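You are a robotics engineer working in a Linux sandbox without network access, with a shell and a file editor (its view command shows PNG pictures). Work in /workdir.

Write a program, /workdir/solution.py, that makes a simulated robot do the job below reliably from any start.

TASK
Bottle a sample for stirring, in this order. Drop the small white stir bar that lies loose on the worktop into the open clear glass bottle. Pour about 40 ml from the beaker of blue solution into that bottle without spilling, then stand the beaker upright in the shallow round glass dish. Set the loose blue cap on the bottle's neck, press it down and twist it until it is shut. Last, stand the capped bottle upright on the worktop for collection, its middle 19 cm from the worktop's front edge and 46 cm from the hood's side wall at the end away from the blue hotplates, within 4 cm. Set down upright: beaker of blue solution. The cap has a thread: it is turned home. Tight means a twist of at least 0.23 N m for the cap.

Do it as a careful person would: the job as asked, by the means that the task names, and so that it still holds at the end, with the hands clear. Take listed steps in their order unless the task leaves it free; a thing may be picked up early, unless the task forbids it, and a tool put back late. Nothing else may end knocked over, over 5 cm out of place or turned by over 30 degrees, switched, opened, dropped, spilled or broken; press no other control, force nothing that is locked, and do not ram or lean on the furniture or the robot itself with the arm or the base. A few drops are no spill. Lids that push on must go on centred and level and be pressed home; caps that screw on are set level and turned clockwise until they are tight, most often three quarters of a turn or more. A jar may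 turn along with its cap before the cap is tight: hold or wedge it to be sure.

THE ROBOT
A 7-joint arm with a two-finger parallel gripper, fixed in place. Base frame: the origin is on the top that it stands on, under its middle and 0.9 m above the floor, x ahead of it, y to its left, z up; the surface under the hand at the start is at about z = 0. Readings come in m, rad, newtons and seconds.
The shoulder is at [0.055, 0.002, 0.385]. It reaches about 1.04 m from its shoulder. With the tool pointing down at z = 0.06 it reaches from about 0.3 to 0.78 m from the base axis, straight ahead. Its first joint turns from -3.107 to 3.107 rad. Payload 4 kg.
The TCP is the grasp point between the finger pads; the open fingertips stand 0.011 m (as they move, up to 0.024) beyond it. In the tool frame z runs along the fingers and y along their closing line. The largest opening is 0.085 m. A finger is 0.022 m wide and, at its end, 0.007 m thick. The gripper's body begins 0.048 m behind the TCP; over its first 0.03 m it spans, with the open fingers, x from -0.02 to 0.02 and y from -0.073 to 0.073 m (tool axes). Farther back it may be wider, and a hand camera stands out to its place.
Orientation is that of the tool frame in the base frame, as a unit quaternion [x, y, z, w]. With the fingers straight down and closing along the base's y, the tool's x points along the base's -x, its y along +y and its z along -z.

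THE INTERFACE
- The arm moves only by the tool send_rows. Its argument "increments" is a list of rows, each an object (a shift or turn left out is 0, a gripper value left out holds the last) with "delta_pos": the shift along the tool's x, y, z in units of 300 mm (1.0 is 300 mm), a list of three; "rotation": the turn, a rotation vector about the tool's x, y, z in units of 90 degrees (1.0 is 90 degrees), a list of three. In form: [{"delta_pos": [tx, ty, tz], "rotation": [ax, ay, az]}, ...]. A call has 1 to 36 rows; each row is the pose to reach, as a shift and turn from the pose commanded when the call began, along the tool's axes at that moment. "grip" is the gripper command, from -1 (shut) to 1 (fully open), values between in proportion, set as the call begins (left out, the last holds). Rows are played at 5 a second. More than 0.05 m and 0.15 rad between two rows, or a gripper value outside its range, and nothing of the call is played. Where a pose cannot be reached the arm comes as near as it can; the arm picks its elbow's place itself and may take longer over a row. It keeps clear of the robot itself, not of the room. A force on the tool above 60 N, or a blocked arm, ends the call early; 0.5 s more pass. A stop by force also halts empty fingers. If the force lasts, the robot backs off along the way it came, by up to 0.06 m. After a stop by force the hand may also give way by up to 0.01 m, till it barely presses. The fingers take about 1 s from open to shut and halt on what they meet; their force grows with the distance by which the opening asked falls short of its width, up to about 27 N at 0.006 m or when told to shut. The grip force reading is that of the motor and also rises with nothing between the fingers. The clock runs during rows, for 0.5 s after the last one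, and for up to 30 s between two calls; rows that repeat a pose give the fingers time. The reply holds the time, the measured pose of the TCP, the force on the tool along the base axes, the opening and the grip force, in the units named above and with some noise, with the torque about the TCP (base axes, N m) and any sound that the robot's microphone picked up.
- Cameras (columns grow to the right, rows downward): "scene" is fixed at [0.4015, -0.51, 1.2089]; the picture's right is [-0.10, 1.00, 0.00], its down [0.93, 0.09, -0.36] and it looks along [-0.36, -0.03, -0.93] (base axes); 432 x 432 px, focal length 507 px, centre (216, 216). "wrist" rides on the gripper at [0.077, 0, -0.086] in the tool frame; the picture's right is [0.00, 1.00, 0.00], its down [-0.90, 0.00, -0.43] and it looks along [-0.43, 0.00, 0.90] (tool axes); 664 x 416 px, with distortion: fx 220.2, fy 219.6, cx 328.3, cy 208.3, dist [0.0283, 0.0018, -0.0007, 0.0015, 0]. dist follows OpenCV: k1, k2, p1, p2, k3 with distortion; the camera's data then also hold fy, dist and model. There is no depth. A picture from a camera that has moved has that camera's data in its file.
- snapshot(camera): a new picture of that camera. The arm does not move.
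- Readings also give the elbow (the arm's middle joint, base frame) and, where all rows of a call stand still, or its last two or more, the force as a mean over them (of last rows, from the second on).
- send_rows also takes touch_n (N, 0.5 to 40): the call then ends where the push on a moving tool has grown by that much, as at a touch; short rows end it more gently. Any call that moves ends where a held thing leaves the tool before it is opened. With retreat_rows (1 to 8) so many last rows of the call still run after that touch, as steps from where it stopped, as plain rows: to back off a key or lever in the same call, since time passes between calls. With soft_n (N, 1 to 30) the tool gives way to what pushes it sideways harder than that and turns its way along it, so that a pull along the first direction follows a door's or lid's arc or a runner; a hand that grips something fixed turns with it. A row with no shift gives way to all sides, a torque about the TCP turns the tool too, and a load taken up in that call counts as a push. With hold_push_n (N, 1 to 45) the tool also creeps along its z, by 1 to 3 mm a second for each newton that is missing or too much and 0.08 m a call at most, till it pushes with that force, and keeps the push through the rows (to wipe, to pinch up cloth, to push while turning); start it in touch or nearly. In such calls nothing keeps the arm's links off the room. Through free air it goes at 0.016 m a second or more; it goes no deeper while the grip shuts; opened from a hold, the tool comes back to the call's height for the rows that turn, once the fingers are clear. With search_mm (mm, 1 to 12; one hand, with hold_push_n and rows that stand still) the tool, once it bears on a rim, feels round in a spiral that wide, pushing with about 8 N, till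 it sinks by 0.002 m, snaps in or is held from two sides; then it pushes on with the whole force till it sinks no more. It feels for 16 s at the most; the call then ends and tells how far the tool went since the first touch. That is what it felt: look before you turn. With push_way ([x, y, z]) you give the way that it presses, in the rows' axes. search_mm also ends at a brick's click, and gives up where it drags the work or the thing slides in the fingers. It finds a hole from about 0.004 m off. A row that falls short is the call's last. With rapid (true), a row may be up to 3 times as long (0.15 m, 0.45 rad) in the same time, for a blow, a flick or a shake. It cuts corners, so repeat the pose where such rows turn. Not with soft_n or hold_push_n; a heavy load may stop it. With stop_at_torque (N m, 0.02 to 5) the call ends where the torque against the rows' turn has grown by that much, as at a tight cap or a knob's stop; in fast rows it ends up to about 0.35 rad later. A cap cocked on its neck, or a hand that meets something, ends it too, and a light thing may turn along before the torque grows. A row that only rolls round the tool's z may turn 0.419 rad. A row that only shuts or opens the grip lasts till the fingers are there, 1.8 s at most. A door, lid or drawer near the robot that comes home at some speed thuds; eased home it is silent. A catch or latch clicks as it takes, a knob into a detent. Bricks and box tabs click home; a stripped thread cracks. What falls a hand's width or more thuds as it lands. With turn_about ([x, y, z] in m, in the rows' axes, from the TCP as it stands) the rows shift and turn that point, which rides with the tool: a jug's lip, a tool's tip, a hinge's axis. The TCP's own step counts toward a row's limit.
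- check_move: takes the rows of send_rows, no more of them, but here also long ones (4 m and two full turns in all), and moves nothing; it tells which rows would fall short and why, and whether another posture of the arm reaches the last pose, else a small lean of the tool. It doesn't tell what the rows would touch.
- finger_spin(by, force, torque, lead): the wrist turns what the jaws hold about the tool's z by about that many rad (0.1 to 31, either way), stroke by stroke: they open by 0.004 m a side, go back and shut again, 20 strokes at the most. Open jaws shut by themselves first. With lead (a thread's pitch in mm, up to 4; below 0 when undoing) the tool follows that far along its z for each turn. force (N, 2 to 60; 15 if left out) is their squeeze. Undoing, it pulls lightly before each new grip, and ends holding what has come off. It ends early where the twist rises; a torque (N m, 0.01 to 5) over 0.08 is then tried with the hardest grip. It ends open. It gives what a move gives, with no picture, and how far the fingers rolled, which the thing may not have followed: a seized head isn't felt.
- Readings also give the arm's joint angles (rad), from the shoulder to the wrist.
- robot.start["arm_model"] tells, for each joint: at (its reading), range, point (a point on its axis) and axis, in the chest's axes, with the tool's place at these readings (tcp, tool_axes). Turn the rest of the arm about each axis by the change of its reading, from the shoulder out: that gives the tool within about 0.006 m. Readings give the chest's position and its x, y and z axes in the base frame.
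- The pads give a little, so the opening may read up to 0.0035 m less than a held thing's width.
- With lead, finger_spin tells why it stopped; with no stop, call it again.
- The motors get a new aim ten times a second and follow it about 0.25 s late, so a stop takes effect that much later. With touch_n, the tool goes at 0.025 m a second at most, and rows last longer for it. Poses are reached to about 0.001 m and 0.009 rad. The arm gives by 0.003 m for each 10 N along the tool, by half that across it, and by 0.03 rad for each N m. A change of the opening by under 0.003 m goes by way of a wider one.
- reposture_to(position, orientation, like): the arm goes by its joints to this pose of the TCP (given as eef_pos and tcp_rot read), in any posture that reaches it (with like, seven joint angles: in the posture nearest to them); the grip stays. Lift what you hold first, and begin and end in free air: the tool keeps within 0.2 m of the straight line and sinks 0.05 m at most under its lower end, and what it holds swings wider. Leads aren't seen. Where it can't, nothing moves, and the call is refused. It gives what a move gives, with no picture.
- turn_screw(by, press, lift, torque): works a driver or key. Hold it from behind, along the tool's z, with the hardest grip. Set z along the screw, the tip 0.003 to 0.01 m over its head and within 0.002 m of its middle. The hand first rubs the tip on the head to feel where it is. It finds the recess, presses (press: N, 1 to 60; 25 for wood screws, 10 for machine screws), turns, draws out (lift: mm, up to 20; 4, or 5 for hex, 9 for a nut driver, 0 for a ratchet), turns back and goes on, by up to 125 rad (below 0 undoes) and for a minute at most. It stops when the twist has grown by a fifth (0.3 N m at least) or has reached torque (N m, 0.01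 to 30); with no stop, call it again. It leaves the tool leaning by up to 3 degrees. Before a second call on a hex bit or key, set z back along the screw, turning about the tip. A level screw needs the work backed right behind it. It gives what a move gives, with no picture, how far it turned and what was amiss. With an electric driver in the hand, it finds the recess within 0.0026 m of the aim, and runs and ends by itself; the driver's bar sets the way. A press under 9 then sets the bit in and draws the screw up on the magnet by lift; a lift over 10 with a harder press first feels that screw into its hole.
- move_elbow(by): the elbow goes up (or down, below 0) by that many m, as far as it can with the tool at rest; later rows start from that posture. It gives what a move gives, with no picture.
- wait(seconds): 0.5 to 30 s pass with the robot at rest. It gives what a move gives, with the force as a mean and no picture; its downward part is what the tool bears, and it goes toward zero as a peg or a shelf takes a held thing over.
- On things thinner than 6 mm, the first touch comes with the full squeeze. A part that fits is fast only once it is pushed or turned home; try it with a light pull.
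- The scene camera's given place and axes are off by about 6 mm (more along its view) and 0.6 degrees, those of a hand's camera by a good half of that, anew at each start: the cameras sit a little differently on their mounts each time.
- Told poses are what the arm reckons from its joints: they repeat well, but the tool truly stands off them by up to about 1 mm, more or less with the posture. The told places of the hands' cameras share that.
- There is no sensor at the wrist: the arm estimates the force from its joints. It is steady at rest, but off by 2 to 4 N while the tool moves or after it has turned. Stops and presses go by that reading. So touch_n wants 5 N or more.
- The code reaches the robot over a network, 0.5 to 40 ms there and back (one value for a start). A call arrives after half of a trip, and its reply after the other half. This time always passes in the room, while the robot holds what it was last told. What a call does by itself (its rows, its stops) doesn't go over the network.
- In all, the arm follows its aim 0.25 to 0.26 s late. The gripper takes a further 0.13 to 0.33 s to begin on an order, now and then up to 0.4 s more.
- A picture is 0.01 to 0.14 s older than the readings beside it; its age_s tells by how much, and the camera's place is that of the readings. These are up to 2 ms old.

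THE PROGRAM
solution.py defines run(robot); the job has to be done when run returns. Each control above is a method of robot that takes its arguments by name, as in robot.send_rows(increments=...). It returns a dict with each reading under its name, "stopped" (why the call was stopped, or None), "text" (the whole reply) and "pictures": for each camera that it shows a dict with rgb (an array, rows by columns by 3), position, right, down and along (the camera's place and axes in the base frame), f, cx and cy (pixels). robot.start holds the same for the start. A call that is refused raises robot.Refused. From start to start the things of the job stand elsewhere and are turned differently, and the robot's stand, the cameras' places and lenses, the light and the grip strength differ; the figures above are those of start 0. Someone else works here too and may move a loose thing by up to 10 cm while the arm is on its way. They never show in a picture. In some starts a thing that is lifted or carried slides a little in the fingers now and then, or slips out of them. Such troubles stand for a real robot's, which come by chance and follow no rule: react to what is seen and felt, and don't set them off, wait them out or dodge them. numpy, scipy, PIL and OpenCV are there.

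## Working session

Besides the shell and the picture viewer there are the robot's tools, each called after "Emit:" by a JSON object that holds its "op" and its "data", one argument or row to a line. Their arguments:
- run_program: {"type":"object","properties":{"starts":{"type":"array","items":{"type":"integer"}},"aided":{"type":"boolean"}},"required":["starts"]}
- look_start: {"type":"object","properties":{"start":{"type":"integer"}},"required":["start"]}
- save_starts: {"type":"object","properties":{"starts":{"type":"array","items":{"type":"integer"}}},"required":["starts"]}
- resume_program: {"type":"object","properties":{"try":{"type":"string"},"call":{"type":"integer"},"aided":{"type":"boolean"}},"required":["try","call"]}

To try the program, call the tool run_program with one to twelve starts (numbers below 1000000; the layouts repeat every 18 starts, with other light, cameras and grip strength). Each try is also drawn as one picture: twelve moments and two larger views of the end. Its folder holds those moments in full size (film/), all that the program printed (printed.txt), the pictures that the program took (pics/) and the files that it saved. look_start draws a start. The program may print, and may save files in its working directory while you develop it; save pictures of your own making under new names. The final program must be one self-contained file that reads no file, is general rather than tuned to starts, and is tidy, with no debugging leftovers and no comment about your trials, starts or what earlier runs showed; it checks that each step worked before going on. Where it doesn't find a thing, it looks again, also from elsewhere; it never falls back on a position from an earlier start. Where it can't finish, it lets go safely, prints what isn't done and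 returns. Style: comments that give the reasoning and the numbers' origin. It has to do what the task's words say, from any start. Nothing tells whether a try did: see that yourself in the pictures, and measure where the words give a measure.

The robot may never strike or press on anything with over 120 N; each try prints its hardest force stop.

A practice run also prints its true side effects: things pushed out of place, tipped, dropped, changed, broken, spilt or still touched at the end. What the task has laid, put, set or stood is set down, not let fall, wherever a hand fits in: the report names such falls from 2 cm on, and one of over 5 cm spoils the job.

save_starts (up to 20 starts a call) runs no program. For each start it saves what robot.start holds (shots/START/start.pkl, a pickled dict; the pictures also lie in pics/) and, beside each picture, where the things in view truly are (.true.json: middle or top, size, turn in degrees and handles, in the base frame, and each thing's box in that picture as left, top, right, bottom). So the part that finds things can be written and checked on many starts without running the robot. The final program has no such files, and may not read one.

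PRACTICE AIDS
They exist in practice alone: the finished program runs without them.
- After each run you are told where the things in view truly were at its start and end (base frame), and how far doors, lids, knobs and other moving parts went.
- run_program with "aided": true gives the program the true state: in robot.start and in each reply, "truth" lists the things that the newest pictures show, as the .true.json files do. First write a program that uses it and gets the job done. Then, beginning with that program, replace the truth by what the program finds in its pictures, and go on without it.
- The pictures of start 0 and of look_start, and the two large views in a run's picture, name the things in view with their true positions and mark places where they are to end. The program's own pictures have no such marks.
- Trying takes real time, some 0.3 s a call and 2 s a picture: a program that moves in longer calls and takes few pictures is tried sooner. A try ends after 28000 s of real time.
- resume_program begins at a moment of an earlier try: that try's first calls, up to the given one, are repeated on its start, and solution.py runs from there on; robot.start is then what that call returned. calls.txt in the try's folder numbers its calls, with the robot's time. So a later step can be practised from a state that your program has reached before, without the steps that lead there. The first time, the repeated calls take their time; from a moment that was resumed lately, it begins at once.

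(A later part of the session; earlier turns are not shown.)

```bash
cd /workdir && cat src/p3_find.py
```

```text
# Seen from above, a glass rim is a dark ring: its radius, its height over the worktop, the
# width of its line, and the contrast (log of brightness) that the line has at the least.
Ring = namedtuple('Ring', 'radius top width contrast')
RINGS = {'bottle': Ring(0.0170, 0.138, 0.003, 0.45),
         'beaker': Ring(0.0270, 0.077, 0.002, 0.18),
         'dish': Ring(0.0431, 0.0155, 0.001, 0.06)}
# The cap's top is so high on the worktop, loose on the neck, and screwed home.
CAP_RADIUS, CAP_TOP, LOOSE_TOP, HOME_TOP = 0.0226, 0.027, 0.147, 0.143
BAR_LENGTH, BAR_RADIUS = 0.033, 0.005

Sighting = namedtuple('Sighting', 'view centre score rays angle', defaults=(None, 0.0))
ROUND = np.linspace(0, 2 * np.pi, 90, endpoint=False)


def circle(centre, radii, axes=np.eye(3)):
    """Points round a centre, indexed [angle, radius]."""
    spokes = np.cos(ROUND)[:, None] * axes[:, 0] + np.sin(ROUND)[:, None] * axes[:, 1]
    return centre + spokes[:, None] * np.asarray(radii)[..., None]


def annulus(inner, outer, cell):
    n = int(outer / cell) + 1
    r = np.hypot(*np.mgrid[-n:n + 1, -n:n + 1]) * cell
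    kernel = ((r >= inner) & (r <= outer)).astype(np.float32)
    return kernel / kernel.sum()


def masked_mean(image, seen, kernel, least=0.5):
    part = cv2.filter2D(seen, -1, kernel, borderType=cv2.BORDER_CONSTANT)
    total = cv2.filter2D(image * seen, -1, kernel, borderType=cv2.BORDER_CONSTANT)
    return np.where(part > least, total / np.maximum(part, least), np.nan)


def peaks(score, least, count, apart):
    score = np.nan_to_num(score, nan=-1)
    spots = np.argwhere((score == ndimage.maximum_filter(score, apart)) & (score > least))
    return [tuple(i) for i in sorted(spots, key=lambda i: -score[tuple(i)])[:count]]


def trace_ring(view, centre, ring, band, axes=np.eye(3)):
    """Along each spoke, the darkest line within band of the ring: its radius and its
    contrast, which is nan where the spoke is hidden."""
    pixel = np.linalg.norm(centre - view.camera()[0]) / view.matrix[0, 0]
    width, step = max(ring.width, 1.6 * pixel), pixel / 3
    offsets = np.arange(-band - 2 * width, band + 2 * width, step)
    spokes = circle(centre, ring.radius + offsets, axes)
    grey = ndimage.uniform_filter1d(view.sample(view.grey, spokes), int(width / step) | 1, axis=1)
    flank = int(round(1.1 * width / step))
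    dark = np.minimum(np.roll(grey, flank, 1), np.roll(grey, -flank, 1)) - grey
    dark[:, np.abs(offsets) > band] = -1
    contrast, place = dark.max(1), offsets[dark.argmax(1)]
    weight = np.maximum(dark - 0.5 * contrast[:, None], 0) * (np.abs(offsets - place[:, None]) < width) + 1e-9
    radii = ring.radius + (weight * offsets).sum(1) / weight.sum(1)
    return radii, np.where(view.sees(spokes).all(1), contrast, np.nan)


def fit_ring(view, centre, ring, axes=np.eye(3), band=0.004, loose=0.01, least=0.5):
    """The ring nearest to centre, or None. Its size tells its distance; loose is how far
    (m, one sigma) it may lie off the plane through centre."""
    guess, normal = centre, axes[:, 2]
    pixel = np.linalg.norm(centre - view.camera()[0]) / view.matrix[0, 0]
    noise = max(0.0004, 0.45 * pixel)
    for reach in (band, 0.002):
        radii, contrast = trace_ring(view, centre, ring, reach, axes)
        seen, good = np.isfinite(contrast), np.nan_to_num(contrast) > 0.4 * ring.contrast
        if seen.mean() < least or good.sum() < 0.5 * seen.sum():
            return None
        rays = view.rays(view.project(circle(centre, radii[:, None], axes)[good, 0]))

        def misfit(c):
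            off = np.linalg.norm(view.onto(rays, c, normal) - c, axis=1) - ring.radius
            return np.r_[off / noise, 3 * (c - guess) @ normal / loose]

        fit = optimize.least_squares(misfit, centre, loss='cauchy', x_scale=0.001, max_nfev=15)
        centre, inside = fit.x, np.abs(fit.fun[:-1]) < 2
    strength = min(1.0, np.median(contrast[seen]) / ring.contrast)
    return Sighting(view, centre, inside.sum() / seen.sum() * strength ** 2, rays[inside])


def ring_sightings(view, name, area):
    ring, cell = RINGS[name], 0.0015
    plane = grid(*area, ring.top, cell)
    seen = view.sees(plane).astype(np.float32)
    lines = cv2.morphologyEx(view.sample(view.grey, plane), cv2.MORPH_BLACKHAT, np.ones((5, 5), np.uint8))
    lines = np.minimum(lines / (1.5 * ring.contrast), 1)
    on, inner, outer = (masked_mean(lines, seen, annulus(r - 0.0015, r + 0.0015, cell))
                        for r in ring.radius + np.array([0, -0.006, 0.006]))
    found = []
    for spot in peaks(on - (inner + outer) / 2, 0.12, 4, 9):
        sighting = fit_ring(view, plane[spot], ring)
        if sighting and sighting.score > 0.42 and abs(sighting.centre[2] - ring.top) < 0.015:
            # The known height tells the distance better than the ring's size in one picture.
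            ray = (sighting.centre - view.camera()[0]) @ view.camera()[1]
            found.append(sighting._replace(centre=view.onto(ray[None], UP * ring.top)[0]))
    return found


def spout_evidence(sighting, axes=np.eye(3)):
    """For each direction, how far the beaker's rim bulges there (the spout stands out by 4.5 mm)."""
    ring = RINGS['beaker']
    radii, contrast = trace_ring(sighting.view, sighting.centre, ring._replace(radius=ring.radius + 0.002),
                                 0.004, axes)
    good = np.nan_to_num(contrast) > 0.4 * ring.contrast
    bulge = np.where(good, radii - np.median(radii[good]), 0) if good.any() else np.zeros(len(ROUND))
    return (ndimage.gaussian_filter1d(bulge, 2, mode='wrap') - ndimage.gaussian_filter1d(bulge, 12, mode='wrap'))


def blue_outline(view, centre, radii, level, axes=np.eye(3)):
    """Rays to where, going outward along each spoke, the blue ends."""
    spokes = circle(centre, radii, axes)
    blue = view.sample(view.blue, spokes)
    edge = (blue[:, :-1] > level) & (blue[:, 1:] <= level) & (view.sees(spokes)[:, 1:])
    rows = np.flatnonzero(edge.any(1))
    last = edge.shape[1] - 1 - edge[rows, ::-1].argmax(1)
    share = (blue[rows, last] - level) / (blue[rows, last] - blue[rows, last + 1])
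    points = spokes[rows, last] + share[:, None] * (spokes[rows, last + 1] - spokes[rows, last])
    return view.rays(view.project(points)) if len(rows) else np.zeros((0, 3))


def cap_sightings(view, area, top=CAP_TOP):
    """Blue patches whose outline is that of an upright cylinder of the cap's size."""
    cell = 0.002
    plane = grid(*area, top, cell)
    seen = view.sees(plane).astype(np.float32)
    blue = (view.sample(view.blue, plane) > 0.3).astype(np.float32)
    score = (masked_mean(blue, seen, annulus(0, 0.02, cell), 0.6)
             - 0.7 * masked_mean(blue, seen, annulus(0.025, 0.033, cell), 0.3))
    found = []
    for spot in peaks(ndimage.gaussian_filter(np.nan_to_num(score), 1), 0.5, 3, 15):
        rays = blue_outline(view, plane[spot], np.arange(0.012, 0.042, 0.0005), 0.33)
        if len(rays) < 45:
            continue
        upper, lower = view.onto(rays, UP * top)[:, :2], view.onto(rays, UP * (top - 0.023))[:, :2]

        def misfit(xy):
            way = lower - upper
            share = np.clip(((xy - upper) * way).sum(1) / (way * way).sum(1), 0, 1)
            return (np.linalg.norm(upper + share[:, None] * way - xy, axis=1) - CAP_RADIUS) / 0.0007

        fit = optimize.least_squares(misfit, plane[spot][:2], loss='cauchy', x_scale=0.001, max_nfev=15)
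        centre = at(fit.x, top)
        # The solution is much darker than the cap's top.
        face = np.median(view.sample(view.rgb[..., 2], circle(centre, [0.012])))
        score = (np.abs(fit.fun) < 2).mean() * min(1.0, face / view.worktop[2] / 0.75) ** 2
        if score > 0.55:
            found.append(Sighting(view, centre, score, rays))
    return found


def bar_template(angle, cell):
    """The bar from above: a bright capsule in a narrow shadow."""
    n = int(0.022 / cell)
    x, y = np.mgrid[-n:n + 1, -n:n + 1] * cell
    along, across = x * np.cos(angle) + y * np.sin(angle), y * np.cos(angle) - x * np.sin(angle)
    out = np.hypot(np.maximum(np.abs(along) - BAR_LENGTH / 2 + BAR_RADIUS, 0), across) - BAR_RADIUS
    return np.interp(out, [-0.0025, 0.0008, 0.006], [1, -0.5, 0]).astype(np.float32)


def bar_match(view, area, cell, angles, darkest):
    """Correlation of the plane at the bar's height with the bar at each angle, indexed [angle, x, y].
    White shows best against the cream worktop in the blue channel; slow changes of light are taken out."""
    plane, window = grid(*area, 0.007, cell), (int(0.025 / cell) | 1,) * 2
    white = view.sample(view.white, plane)
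    for _ in range(2):
        white = np.maximum(white, cv2.blur(white, window) - darkest)
    white -= cv2.blur(white, window)
    n = int(0.022 / cell)
    match = np.array([cv2.matchTemplate(white, bar_template(a, cell), cv2.TM_CCOEFF_NORMED) for a in angles])
    return match * ndimage.minimum_filter(view.sees(plane), n + 1)[n:-n, n:-n], plane[n:-n, n:-n]


def bar_sightings(view, area, darkest=9.0):
    """Lines count as no darker than darkest (log of brightness), which helps among the bottle's black rims."""
    coarse = rad(np.arange(0, 180, 15))
    match, plane = bar_match(view, np.add(area, [-0.022, 0.022, -0.022, 0.022]), 0.002, coarse, darkest)
    found = []
    for spot in peaks(match.max(0), 0.45, 4, 15):
        angles = coarse[match[:, spot[0], spot[1]].argmax()] + rad(np.arange(-12, 13, 2))
        fine, points = bar_match(view, around(plane[spot], 0.026), 0.0005, angles, darkest)
        i, x, y = np.unravel_index(fine.argmax(), fine.shape)
        centre = points[x, y]
        # The bar is white, no duller than the bare worktop round it, and unlike a gleam
        # along the worktop's lip it stops short at both ends.
        middle, ring = circle(centre, [0.002]), circle(centre, [0.024])
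        level, bare = np.median(view.sample(view.white, middle)), np.median(view.sample(view.white, ring))
        ends = view.sample(view.white, centre + np.multiply.outer([[-0.0115, -0.0195], [0.0115, 0.0195]],
                                                                  heading(angles[i])))
        if (fine.max() > 0.5 and level > bare - 0.02 and bare > np.log(view.worktop[2]) - 0.4
                and (ends[:, 0] - ends[:, 1]).min() > 0.04 and -0.05 < np.median(view.sample(view.blue, middle)) < 0.3):
            found.append(Sighting(view, centre, min(1.0, fine.max() / 0.8) ** 2, None, angles[i]))
    return found


def sightings(view, name, area, capped_top):
    if name == 'cap':
        return cap_sightings(view, area)
    if name == 'capped':
        return cap_sightings(view, area, capped_top)
    if name == 'bar':
        return bar_sightings(view, area)
    found = ring_sightings(view, name, area)
    if name == 'beaker':
        # Of all beakers, the one with blue below its rim.
        found = [s for s in found if view.sample(view.blue, circle(at(s.centre, 0.02), [0.008, 0.016])).mean() > 0.15]
    return found


def agreeing(found, views, within):
    """The sightings of the place that most views agree on; a view that shows
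    the place with nothing there counts against it."""
    best, best_score = [], 0.0
    for s in found:
        group = [max(near, key=lambda t: t.score) for v in views
                 if (near := [t for t in found if t.view is v and np.linalg.norm(t.centre - s.centre) < within])]
        showing = sum(bool(v.sees(circle(s.centre, [0.03])).all()) for v in views if all(t.view is not v for t in group))
        score = sum(t.score for t in group) - 0.25 * showing
        if len(group) >= 2 and score > best_score:
            best, best_score = group, score
    return best


def calibrate(mount, groups):
    """Fits the camera's mount and the rings' centres to all sightings. The mount is known to
    about 3 mm (6 along the view) and 0.35 degrees; one sighting is worth three points of 0.3 mm."""
    centres = np.array([np.mean([s.centre for s in group], 0) for _, group in groups])

    def misfit(x):
        out = [x[:6] / [0.003, 0.003, 0.006, 0.006, 0.006, 0.006]]
        for (name, group), centre in zip(groups, x[6:].reshape(-1, 3)):
            out.append([(centre[2] - RINGS[name].top) / 0.0015])
            for s in group:
                off = np.linalg.norm(s.view.onto(s.rays, centre, UP, x[:6]) - centre, axis=1) - RINGS[name].radius
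                out.append(np.arcsinh(off / 0.0007) * 0.7 / 0.3 * np.sqrt(3 / len(off)))
        return np.concatenate(out)

    x = optimize.least_squares(misfit, np.r_[mount, centres.ravel()], x_scale=0.001, max_nfev=20).x
    mount[:] = x[:6]
    return x[6:].reshape(-1, 3)


def strongest_step(profile, width):
    """Index and size of the greatest rise from one stretch of a profile to the next."""
    mean = np.convolve(profile, np.ones(width) / width, 'valid')
    rise = np.nan_to_num(mean[width:] - mean[:-width], nan=-9)
    return rise.argmax() + width, rise.max()


def median_where_seen(view, image, plane, axis):
    seen = view.sees(plane)
    values = np.ma.median(np.ma.array(view.sample(image, plane), mask=~seen), axis).filled(np.nan)
    return np.where(seen.sum(axis) >= 12, values, np.nan)


def front_edge(views):
    """x of the step from the dull floor up to the bright worktop, or None."""
    found = []
    for view in views:
        for y in (0.3, 0.5, 0.7):
            plane = grid(-0.4, 0.0, y, y + 0.2, 0.0, 0.002)
            i, rise = strongest_step(median_where_seen(view, view.grey, plane, 1), 6)
            if rise > 0.15:
                found.append(plane[i, 0, 0])
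    if len(found) < 3 or np.median(np.abs(found - np.median(found))) > 0.01:
        return None
    # The edge is rounded, so that what shows of it ends some 5 mm short.
    return np.median(found) - 0.005


def side_wall(views, front):
    """y of the step from the cream worktop to the grey wall, or None.
    A cream bead 15 mm high runs along the wall's foot."""
    best = None, 0.04
    for view in views:
        plane = grid(front + 0.08, front + 0.28, 0.8, 1.35, 0.015, 0.002)
        i, rise = strongest_step(median_where_seen(view, view.blue, plane, 0), 15)
        if rise > best[1]:
            best = plane[0, i, 1], rise
    return best[0]



def outline(name):
    """Points on a thing's outline, in its own frame: origin under its middle, x toward the spout or along the bar."""
    if name == 'bar':
        return np.array([(x, y, z) for x in (-0.0165, 0.0165) for y in (-0.005, 0.005) for z in (0, 0.01)])
    floors = [0] + [top for _, top in BODIES[name]]
    return np.concatenate([circle(UP * z, [radius])[::6, 0] for floor, (radius, top) in zip(floors, BODIES[name])
                           for z in np.linspace(floor, top, 3)])


def clutter_points(views, places, front):
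    """Points that fill the other glassware and tools behind the job's things. A cell of 4 mm is kept
    if every view shows it on a dark line (a glass rim), or every view in a colour unlike the worktop's."""
    cell = 0.004
    cells = np.mgrid[front + 0.3:front + 0.52:cell, 0.1:1.0:cell, 0.015:0.165:cell].astype(np.float32)
    p = cells.reshape(3, -1).T
    alive, votes, left = np.full(len(p), 3, np.uint8), np.zeros(len(p), int), np.arange(len(p))
    for view in views:
        lines = cv2.morphologyEx(view.grey, cv2.MORPH_BLACKHAT, np.ones((7, 7), np.uint8)) > 0.11
        colour = np.log(view.rgb / view.worktop)
        solid = (np.ptp(colour, axis=2) > 0.16) | (colour.mean(2) < -0.55)
        marks = (cv2.dilate(lines.astype(np.uint8), np.ones((5, 5), np.uint8))
                 + 2 * cv2.dilate(solid.astype(np.uint8), np.ones((3, 3), np.uint8)))
        telling = (view.open > 0).astype(np.uint8)
        for name, place in places.items():
            view.blank(telling, outline(name) * 1.1 + at(place, 0))
        pixels = np.round(view.project(p[left])).astype(int)
        inside = (pixels >= 0).all(1) & (pixels < marks.shape[::-1]).all(1)
        u, v = pixels[inside].T
        told = left[inside][telling[v, u] > 0]
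        alive[told] &= marks[v, u][telling[v, u] > 0]
        votes[told] += 1
        left = left[alive[left] > 0]
    kept = ((alive > 0) & (votes >= 3)).reshape(cells.shape[1:])
    labels, _ = ndimage.label(kept, np.ones((3, 3, 3)))
    kept &= np.bincount(labels.ravel())[labels] >= 8
    # Clear walls don't show, so all below a rim is filled in, widening by 1 in 5 like a conical flask.
    height = (kept * cells[2]).max(2)
    r = np.hypot(*np.mgrid[-7:8, -7:8]) * cell
    height = ndimage.grey_dilation(height, structure=-5 * r, mode='constant')
    for name, place in places.items():
        height[np.hypot(cells[0, ..., 0] - place[0], cells[1, ..., 0] - place[1]) < BODIES[name][0][0] + 0.008] = 0
    return p[(cells[2] <= height[..., None]).ravel()]


# The beaker inside: its radius and depth, and its spout's tip in its own frame.
BORE, DEPTH, LIP = 0.0265, 0.074, np.array([0.031, 0.0, 0.076])


def fit_circle(view, rays, centre, radius, normal=UP):
    """Centre of the circle of a known radius through the rays, and how far each passes outside it.
    It is sought close by, since a circle through the camera itself would fit any rays."""
    fit = optimize.least_squares(
        lambda d: (np.linalg.norm(view.onto(rays, centre + d, normal) - centre - d, axis=1) - radius) / 0.0004,
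        np.zeros(3), bounds=(-0.03, 0.03), loss='cauchy', x_scale=0.001, max_nfev=30)
    return centre + fit.x, fit.fun * 0.0004


def held_rim(view, centre, axes):
    """Centre of the held beaker's rim and its bulge along each spoke. The beaker may have slid, so the
    dark ring is sought first. Its outer edge lies against the black fingers, so the inner one is traced,
    half a millimetre inside the bore. It is blurred by 0.6 mm, since a sharp camera shows a thin second line there."""
    near = centre + np.mgrid[-8:9, -8:9, -20:7:2].reshape(3, -1).T * 0.001 @ axes.T
    inside, on = (view.sample(view.grey, near[:, None] + circle(0, [r], axes)[:, 0]).mean(1) for r in (0.0235, 0.027))
    centre, radii = near[(inside - on).argmax()], np.arange(0.0225, 0.0315, 0.0001)
    for _ in range(2):
        grey = ndimage.gaussian_filter1d(np.exp(view.sample(view.grey, circle(centre, radii, axes))), 6, axis=1)
        darkest = grey.min(1, keepdims=True)
        edge = radii[(grey < darkest + 0.18 * (grey[:, :1] - darkest)).argmax(1)]
        rays = view.rays(view.project(circle(centre, edge[:, None], axes)[:, 0]))
        centre, bulge = fit_circle(view, rays, centre, BORE - 0.0005, axes[:, 2])
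    return centre, bulge


def held_surface(view, rim):
    """Centre of the solution's surface in the held beaker, or None; its size in the picture tells its depth.
    Shallow solution is paler, so the edge is put at a share of the blue just inside it."""
    centre, level = rim - UP * 0.045, 0.3
    for _ in range(3):
        rays = blue_outline(view, centre, np.arange(0.014, 0.034, 0.0003), level)
        if len(rays) < 45:
            return None
        centre, off = fit_circle(view, rays, centre, BORE)
        level = 0.35 * np.median(view.sample(view.blue, circle(centre, [BORE - 0.001])))
    return centre if (np.abs(off) < 0.0008).mean() > 0.5 else None


def tilt_that_keeps(ml):
    """The tilt at which the beaker holds just so much: the cylinder's part below a level through the lip."""
    x, tilts = np.linspace(-BORE, BORE, 200), rad(np.arange(85, 30, -0.5))
    depth = np.maximum(DEPTH - np.outer(np.tan(tilts), BORE - x), 0)
    return np.interp(ml, 1e6 * (x[1] - x[0]) * depth @ (2 * np.sqrt(BORE ** 2 - x ** 2)), tilts)
```

```bash
cd /workdir && cat src/p4_hand.py
```

```text
# ---------------------------------------------------------------- finding, taking and setting down

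# At this TCP height the beaker, which hangs 45 mm lower, passes over bottle and flask.
HOVER = 0.215
AREA = (-0.15, 0.27, 0.15, 1.04)

# Camera place, azimuth and lean (degrees) of pictures that show each part of the worktop from three sides or more.
SURVEY = [((0.0, 0.42, 0.35), 90, 15), ((0.13, 0.36, 0.36), 20, 20), ((-0.06, 0.52, 0.34), 30, 20),
          ((0.16, 0.58, 0.36), 40, 20), ((0.0, 0.72, 0.34), 70, 25), ((0.03, 0.8, 0.33), 100, 40),
          ((0.2, 0.76, 0.35), 90, 35), ((0.24, 0.66, 0.37), 130, 30), ((0.1, 0.62, 0.33), 150, 30),
          ((0.25, 0.48, 0.38), 165, 15), ((0.23, 0.3, 0.38), 160, 12), ((0.1, 0.42, 0.33), 180, 25)]

# The opening that each thing gives in the fingers, and the opening to come down over it with.
WIDTH = {'bar': 0.010, 'beaker': 0.055, 'cap': 0.046, 'capped': 0.046}
OPENING = {'bar': 0.03, 'beaker': 0.085, 'cap': 0.066, 'capped': 0.066}

# A thing in the hand and its pose in the tool frame.
Hold = namedtuple('Hold', 'name pose')
# One way to do a step: its poses, the first and last in free air; the things that it is meant to come
# close to; how much margin (m) it has to gain to be preferred to the usual way; and the hold after it.
Move = namedtuple('Move', 'poses skip cost hold azimuth')


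def camera_at(position, axes):
    return np.array(position) - axes @ CAMERA, axes


def facing(point, axes):
    """The pose at hover height that shows a point 14 degrees off the tool's z, just clear of fingers and load."""
    ray = axes @ [-0.24, 0, 0.97]
    return camera_at(point + ray * (HOVER + (axes @ CAMERA)[2] - point[2]) / ray[2], axes)


def holding_at(hold, position, axes):
    """The tool pose that puts the held thing's own frame there."""
    return compose((position, axes), inverse(hold.pose))


def standing(hold, place, floor, azimuth):
    return holding_at(hold, at(place, floor), turn(UP * azimuth))


def stand_move(hold, place, floor, azimuth, skip, cost):
    pose = standing(hold, place, floor, azimuth)
    return Move([raised(pose, HOVER), pose, raised(pose, HOVER)], skip, cost, None, azimuth)


def load_of(hold):
    return outline(hold.name) @ hold.pose[1].T + hold.pose[0] if hold else NOTHING


class Worker:
    """Keeps track of where the things stand, and picks them up and sets them down."""

    def __init__(self, robot):
        # The hood frame has x toward the hood's back and y along it, away from the robot. The stand
        # faces one way or the other; the scene camera hangs in front of the sash.
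        side = -np.sign(robot.start['pictures']['scene']['position'][0])
        self.robot, self.frame = robot, np.diag([side, side, 1.0])
        self.room = Room(self.frame)
        self.arm = Arm(robot, self.frame, self.room)
        self.places, self.angles = self.room.places, {}
        self.mount = np.zeros(6)
        self.capped_top = LOOSE_TOP
        self.hold = self.taken_from = self.goal = None

    def look(self):
        picture = self.robot.snapshot(camera='wrist')['pictures']['wrist']
        return View(picture, self.frame, self.mount, self.arm.pose, self.arm.gap, load_of(self.hold))

    def sightings(self, view, name, area):
        """Without those on other glassware, whose rims and gleams can look alike."""
        clutter = self.room.clutter
        return [s for s in sightings(view, name, area, self.capped_top)
                if clutter is None or clutter.query(at(s.centre, 0.015))[0] > 0.004]

    def sight(self, view, name, within=0.006):
        """The sighting of a thing at its known place, or None."""
        place = self.places[name]
        near = [s for s in self.sightings(view, name, around(place, 0.07)) if apart(s.centre, place) < within]
        return max(near, key=lambda s: s.score, default=None)

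    def settle(self, name, group):
        """Takes a thing's place, and the way its length or its spout points, from agreeing sightings."""
        weights = np.array([s.score / np.sum((s.centre - s.view.camera()[0]) ** 2) for s in group]) ** 2
        self.places[name] = np.average([s.centre for s in group], 0, weights)
        if name == 'bar':
            self.angles[name] = np.angle(weights @ [np.exp(2j * s.angle) for s in group]) / 2
        if name == 'beaker':
            self.angles[name] = ROUND[np.argmax(weights @ [spout_evidence(s) for s in group])]

    def survey(self, names, shift):
        """Goes over the worktop with an empty hand and finds the things named; returns the pictures.
        A later round is shifted, so that what a gleam or a finger hid comes into view."""
        self.places.clear()
        poses = [camera_at(position + shift, tool_axes(rad(azimuth), rad(lean))) for position, azimuth, lean in SURVEY]
        if all(self.arm.route(pose)[0] < LEAST_MARGIN for pose in poses):
            self.arm.leave_corner()
        views = [self.look() for pose in poses if self.arm.travel(pose)]

        def group(name, area):
            found = [s for view in views for s in self.sightings(view, name, area)]
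            return agreeing(found, views, 0.012 if name in RINGS else 0.007)

        rings = [(name, found) for name in names if name in RINGS and (found := group(name, AREA))]
        if len(rings) == len(RINGS):
            calibrate(self.mount, rings)
        areas = {name: around(found[0].centre, 0.075) for name, found in rings}
        for name in names:
            if found := group(name, areas.get(name, AREA)):
                self.settle(name, found)
        return views

    def measure_room(self, views):
        """Finds the edges that the task measures from, and the other things on the worktop."""
        front = front_edge(views)
        wall = side_wall(views, front) if front else None
        if not wall:
            raise Trouble("the worktop's front edge or the side wall was not seen")
        self.room.front, self.room.wall = front, wall
        self.room.clutter = cKDTree(clutter_points(views, self.places, front))
        self.goal = np.array([front + 0.19, wall - 0.46, 0.0])

    def seek(self, name):
        """Looks for a thing from several places round where it was: it may have been moved by 10 cm."""
        place, views, found, group = self.places[name], [], [], []
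        self.carry(raised(self.arm.aim, max(HOVER, self.arm.aim[0][2])))
        for dx, dy in ((0, 0), (0, 1), (1, 0), (0, -1), (-1, 0), (1, 1), (1, -1), (-1, -1), (-1, 1)):
            pose = shifted(facing(place + 0.07 * np.array([dx, dy, 0]), self.arm.aim[1]), UP * 0.02)
            if len(group) < 3 and self.is_clear(pose):
                self.carry(pose)
                views.append(self.look())
                found += self.sightings(views[-1], name, around(place, 0.17))
                group = agreeing(found, views, 0.007)
        if not group:
            raise Trouble(f'the {name} is not where it was')
        self.settle(name, group)

    def undisturbed(self, target):
        """Looks whether all stands as the plan has it, and refines the target's place. What seems
        gone or shows up elsewhere is sought. False if something has moved."""
        pose, before = self.arm.aim, dict(self.places)
        view = self.look()
        for name, place in before.items():
            found = self.sightings(view, name, around(place, 0.15))
            # Seen at a slant, each millimetre of error in a thing's height shifts it by as much.
            distance = apart(place, view.camera()[0])
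            near = [s for s in found if apart(s.centre, place) < 0.006 + 0.03 * distance * (name != target)]
            if near and name == target:
                self.places[name] = max(near, key=lambda s: s.score).centre
            elif not near:
                in_plain_view = (name in ('bottle', 'beaker') and distance < 0.12
                                 and view.sees(circle(place, [0.035])).all())
                if name == target or in_plain_view or any(s.score > 0.75 for s in found):
                    self.seek(name)
        if any(apart(self.places[name], place) > 0.006 for name, place in before.items()):
            return False
        if self.arm.aim is not pose:
            self.carry(pose)
        return True

    def is_clear(self, pose):
        rows = line(self.arm.aim, pose)
        return min(self.arm.rate(self.arm.q[None], rows)[0][0],
                   self.room.hand(rows, self.arm.gap, (), load_of(self.hold))) >= LEAST_MARGIN

    def plan(self, *stages):
        """Picks one move of each stage so that arm, hand and load keep clear all the way; a stage lists
        its moves for a given hold. An empty hand may begin in any posture, a load goes by straight rows.
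        Returns the first move and all rows, or None."""
        arm = self.arm
        best, best_merit = None, -1.0
        # The elbow drifts a little from the forecast; a way planned before the grasp is not given up for that.
        grace = 0.004 if self.hold else 0.0

        def extend(moves, rows, q, margins, hold):
            nonlocal best, best_merit
            cost = sum(move.cost for move in moves)
            if len(moves) == len(stages):
                margin = margins.max() if self.hold else min(margins.max(), arm.route(rows[0], rows[1:])[0])
                if margin >= LEAST_MARGIN and margin - cost > best_merit:
                    best, best_merit = (moves[0], rows), margin - cost
                return
            for move in sorted(stages[len(moves)](hold), key=lambda m: m.cost):
                needed = max(LEAST_MARGIN, best_merit + cost + move.cost + 0.001)
                if needed > margins.max():
                    return
                name, load = (hold or move.hold).name, load_of(hold)
                way = [move.poses[0]]
                if hold:
                    last = rows[-1] if rows else arm.aim
                    way = polyline([last, raised(last, max(last[0][2], way[0][0][2])), way[0]], 0.04, 0.2)
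                own = polyline(move.poses, 0.04, 0.2)
                # Places are known to 2 mm, so the hand needs 6 mm less margin than the arm's rough outline.
                clear = 0.006 + self.room.hand(own, OPENING[name], move.skip + (name,), load)
                if clear < needed or 0.006 + self.room.hand(way, WIDTH[name], (name,), load) < needed:
                    continue
                start = arm.kin.postures(way[0]) if q is None else q
                if len(start):
                    rated, end = arm.rate(start, way + own)
                    rated = np.minimum(np.minimum(rated + grace, margins), clear)
                    if rated.max() >= needed:
                        extend(moves + [move], rows + way + own, end[rated >= needed], rated[rated >= needed], move.hold)

        extend([], [], arm.q[None] if self.hold else None, np.array([GOOD_MARGIN]), self.hold)
        return best

    def grasp(self, name, tool, angle, cost):
        """The move that takes a thing with the tool in this pose; its own x then points along angle."""
        hold = Hold(name, compose(inverse(tool), (at(self.places[name], 0), turn(UP * angle))))
        return Move([raised(tool, HOVER), tool, raised(tool, HOVER)], (), cost, hold, angle)

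    def has_hold(self):
        return self.hold is not None and abs(self.arm.gap - WIDTH[self.hold.name]) < 0.005

    def carry(self, *poses, step=0.02):
        """Goes straight through the poses, and checks that nothing was met and the load is still there."""
        stopped = self.arm.play(polyline((self.arm.aim,) + poses, step, 0.1) + [poses[-1]])
        if stopped:
            raise Trouble(f'the arm was stopped: {stopped}')
        if self.hold and not self.has_hold():
            raise Trouble(f'the {self.hold.name} has left the fingers')

    def approach(self, name, *stages):
        """Brings the open hand over a thing, by a move of the first stage from which the later stages can follow,
        and returns that move; None if there is no clear way. It looks from above, and again just over the thing."""
        for attempt in range(5):
            plan = self.plan(*stages)
            if not plan:
                return None
            (move, rows), planned = plan, self.places[name]
            if not self.arm.travel(rows[0], rows[1:]):
                raise Trouble(f'there is no safe way over the {name}')
            self.arm.grip(OPENING[name])
            if not self.undisturbed(name):
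                continue
            self.carry(shifted(move.poses[1], at(self.places[name] - planned, min(0.06, 0.205 - move.poses[1][0][2]))))
            if sighting := self.sight(self.look(), name):
                self.places[name] = sighting.centre
            elif attempt < 2:
                self.seek(name)
                continue
            return move._replace(poses=[shifted(pose, at(self.places[name] - planned, 0)) for pose in move.poses])
        raise Trouble(f'the {name} did not stay in one place')

    def take(self, name, *stages):
        """Grips a thing; False if there is no clear way."""
        move = self.approach(name, *stages)
        if not move:
            return False
        if self.feel_down(move.poses[1], 10) > 0.003:
            raise Trouble(f'the fingers met something on the way down to the {name}')
        self.arm.grip(0)
        self.hold, self.taken_from = move.hold, self.places.pop(name)
        if not self.has_hold():
            raise Trouble(f'the fingers shut to {self.arm.gap * 1000:.0f} mm, which is not the {name}')
        return True

    def bring(self, target, *stages):
        """Carries the load to the first pose of a move of the first stage, from where the target is
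        in view, and returns that move."""
        for _ in range(4):
            plan = self.plan(*stages) or self.plan(stages[0])
            if not plan:
                raise Trouble(f'there is no clear way to the {target} with the {self.hold.name}')
            self.carry(plan[0].poses[0])
            if self.undisturbed(target):
                return plan[0]
        raise Trouble(f'the {target} did not stay in one place')

    def feel_down(self, pose, newtons, beyond=0.0):
        """Goes down to a pose, or so far beyond, until the hand bears on something; returns how high over
        the pose that is. The force reading wanders in motion, so an early stop counts only if it repeats."""
        arm, last = self.arm, np.inf
        end = shifted(pose, -UP * beyond)
        for _ in range(6):
            stopped = arm.play(line(arm.aim, end, 0.002 if beyond else 0.005) + [end], touch_n=newtons)
            height = arm.pose[0][2] - pose[0][2]
            if not stopped or height < 0.002 or abs(height - last) < 0.0015:
                break
            last = height
            arm.go(at(pose[0], arm.pose[0][2] + 0.003), pose[1])
        return height

    def lower(self, pose):
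        """Brings the load down until it bears; the last 25 mm go by touch, in case it has slid in the fingers."""
        self.carry(raised(pose, max(self.arm.aim[0][2], pose[0][2] + 0.012)))
        self.carry(raised(pose, min(self.arm.aim[0][2], pose[0][2] + 0.025)))
        height = self.feel_down(pose, 6, 0.012)
        if not self.has_hold():
            raise Trouble(f'the {self.hold.name} has left the fingers')
        if height < -0.009:
            raise Trouble(f'nothing bears the {self.hold.name}')
        return height

    def release(self):
        """Lets go of the load where it stands and rises."""
        name, (position, axes) = self.hold.name, compose(self.arm.pose, self.hold.pose)
        self.arm.grip(OPENING[name])
        self.places[name], self.angles[name] = at(position, self.taken_from[2]), azimuth_of(axes[:, 0])
        self.hold = None
        self.carry(raised(self.arm.aim, HOVER))

    def free_places(self, name, near, count):
        """Places on the flat of the worktop, 5 cm apart and nearest first, where a thing has 18 mm of room all round."""
        points = grid(self.room.front + 0.1, self.room.front + 0.3, 0.36, self.room.wall - 0.2, 0.01, 0.015)
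        points = np.vstack([at(near, 0.01), points.reshape(-1, 3)])
        points = points[self.room.loose(points, (name,)) > BODIES[name][0][0] + 0.018]
        places = []
        for point in sorted(points, key=lambda p: apart(p, near)):
            if all(apart(point, place) > 0.05 for place in places):
                places.append(point)
        return places[:count]

    def standings(self, hold, place, floor, skip=(), cost=0.0):
        """Moves that stand the load on a place from above, turned any way."""
        for azimuth in rad(np.arange(0, 360, 30)):
            swing = abs(wrap(azimuth - azimuth_of(self.arm.aim[1] @ hold.pose[1][:, 0])))
            yield stand_move(hold, place, floor, azimuth, skip, cost + 0.0005 * swing)

    def empty_hand(self):
        """Stands what is still in the fingers on a free place, and rises."""
        self.arm.aim = self.arm.pose
        if self.has_hold():
            name = self.hold.name
            if compose(self.arm.pose, self.hold.pose)[0][2] > 0.02:
                self.carry(raised(self.arm.aim, HOVER))
                plan = self.plan(lambda hold: [
                    move for i, place in enumerate(self.free_places(name, self.taken_from, 6))
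                    for move in self.standings(hold, place, 0, cost=0.001 * i)])
                if not plan:
                    raise Trouble(f'there is no free place for the {name}')
                self.carry(plan[0].poses[0])
                self.lower(plan[0].poses[1])
            else:
                self.feel_down(shifted(self.arm.aim, -UP * compose(self.arm.pose, self.hold.pose)[0][2]), 6, 0.012)
            self.release()
        self.hold = None
        self.carry(raised(self.arm.aim, max(HOVER, self.arm.aim[0][2])))
        self.arm.grip(0.085)
```

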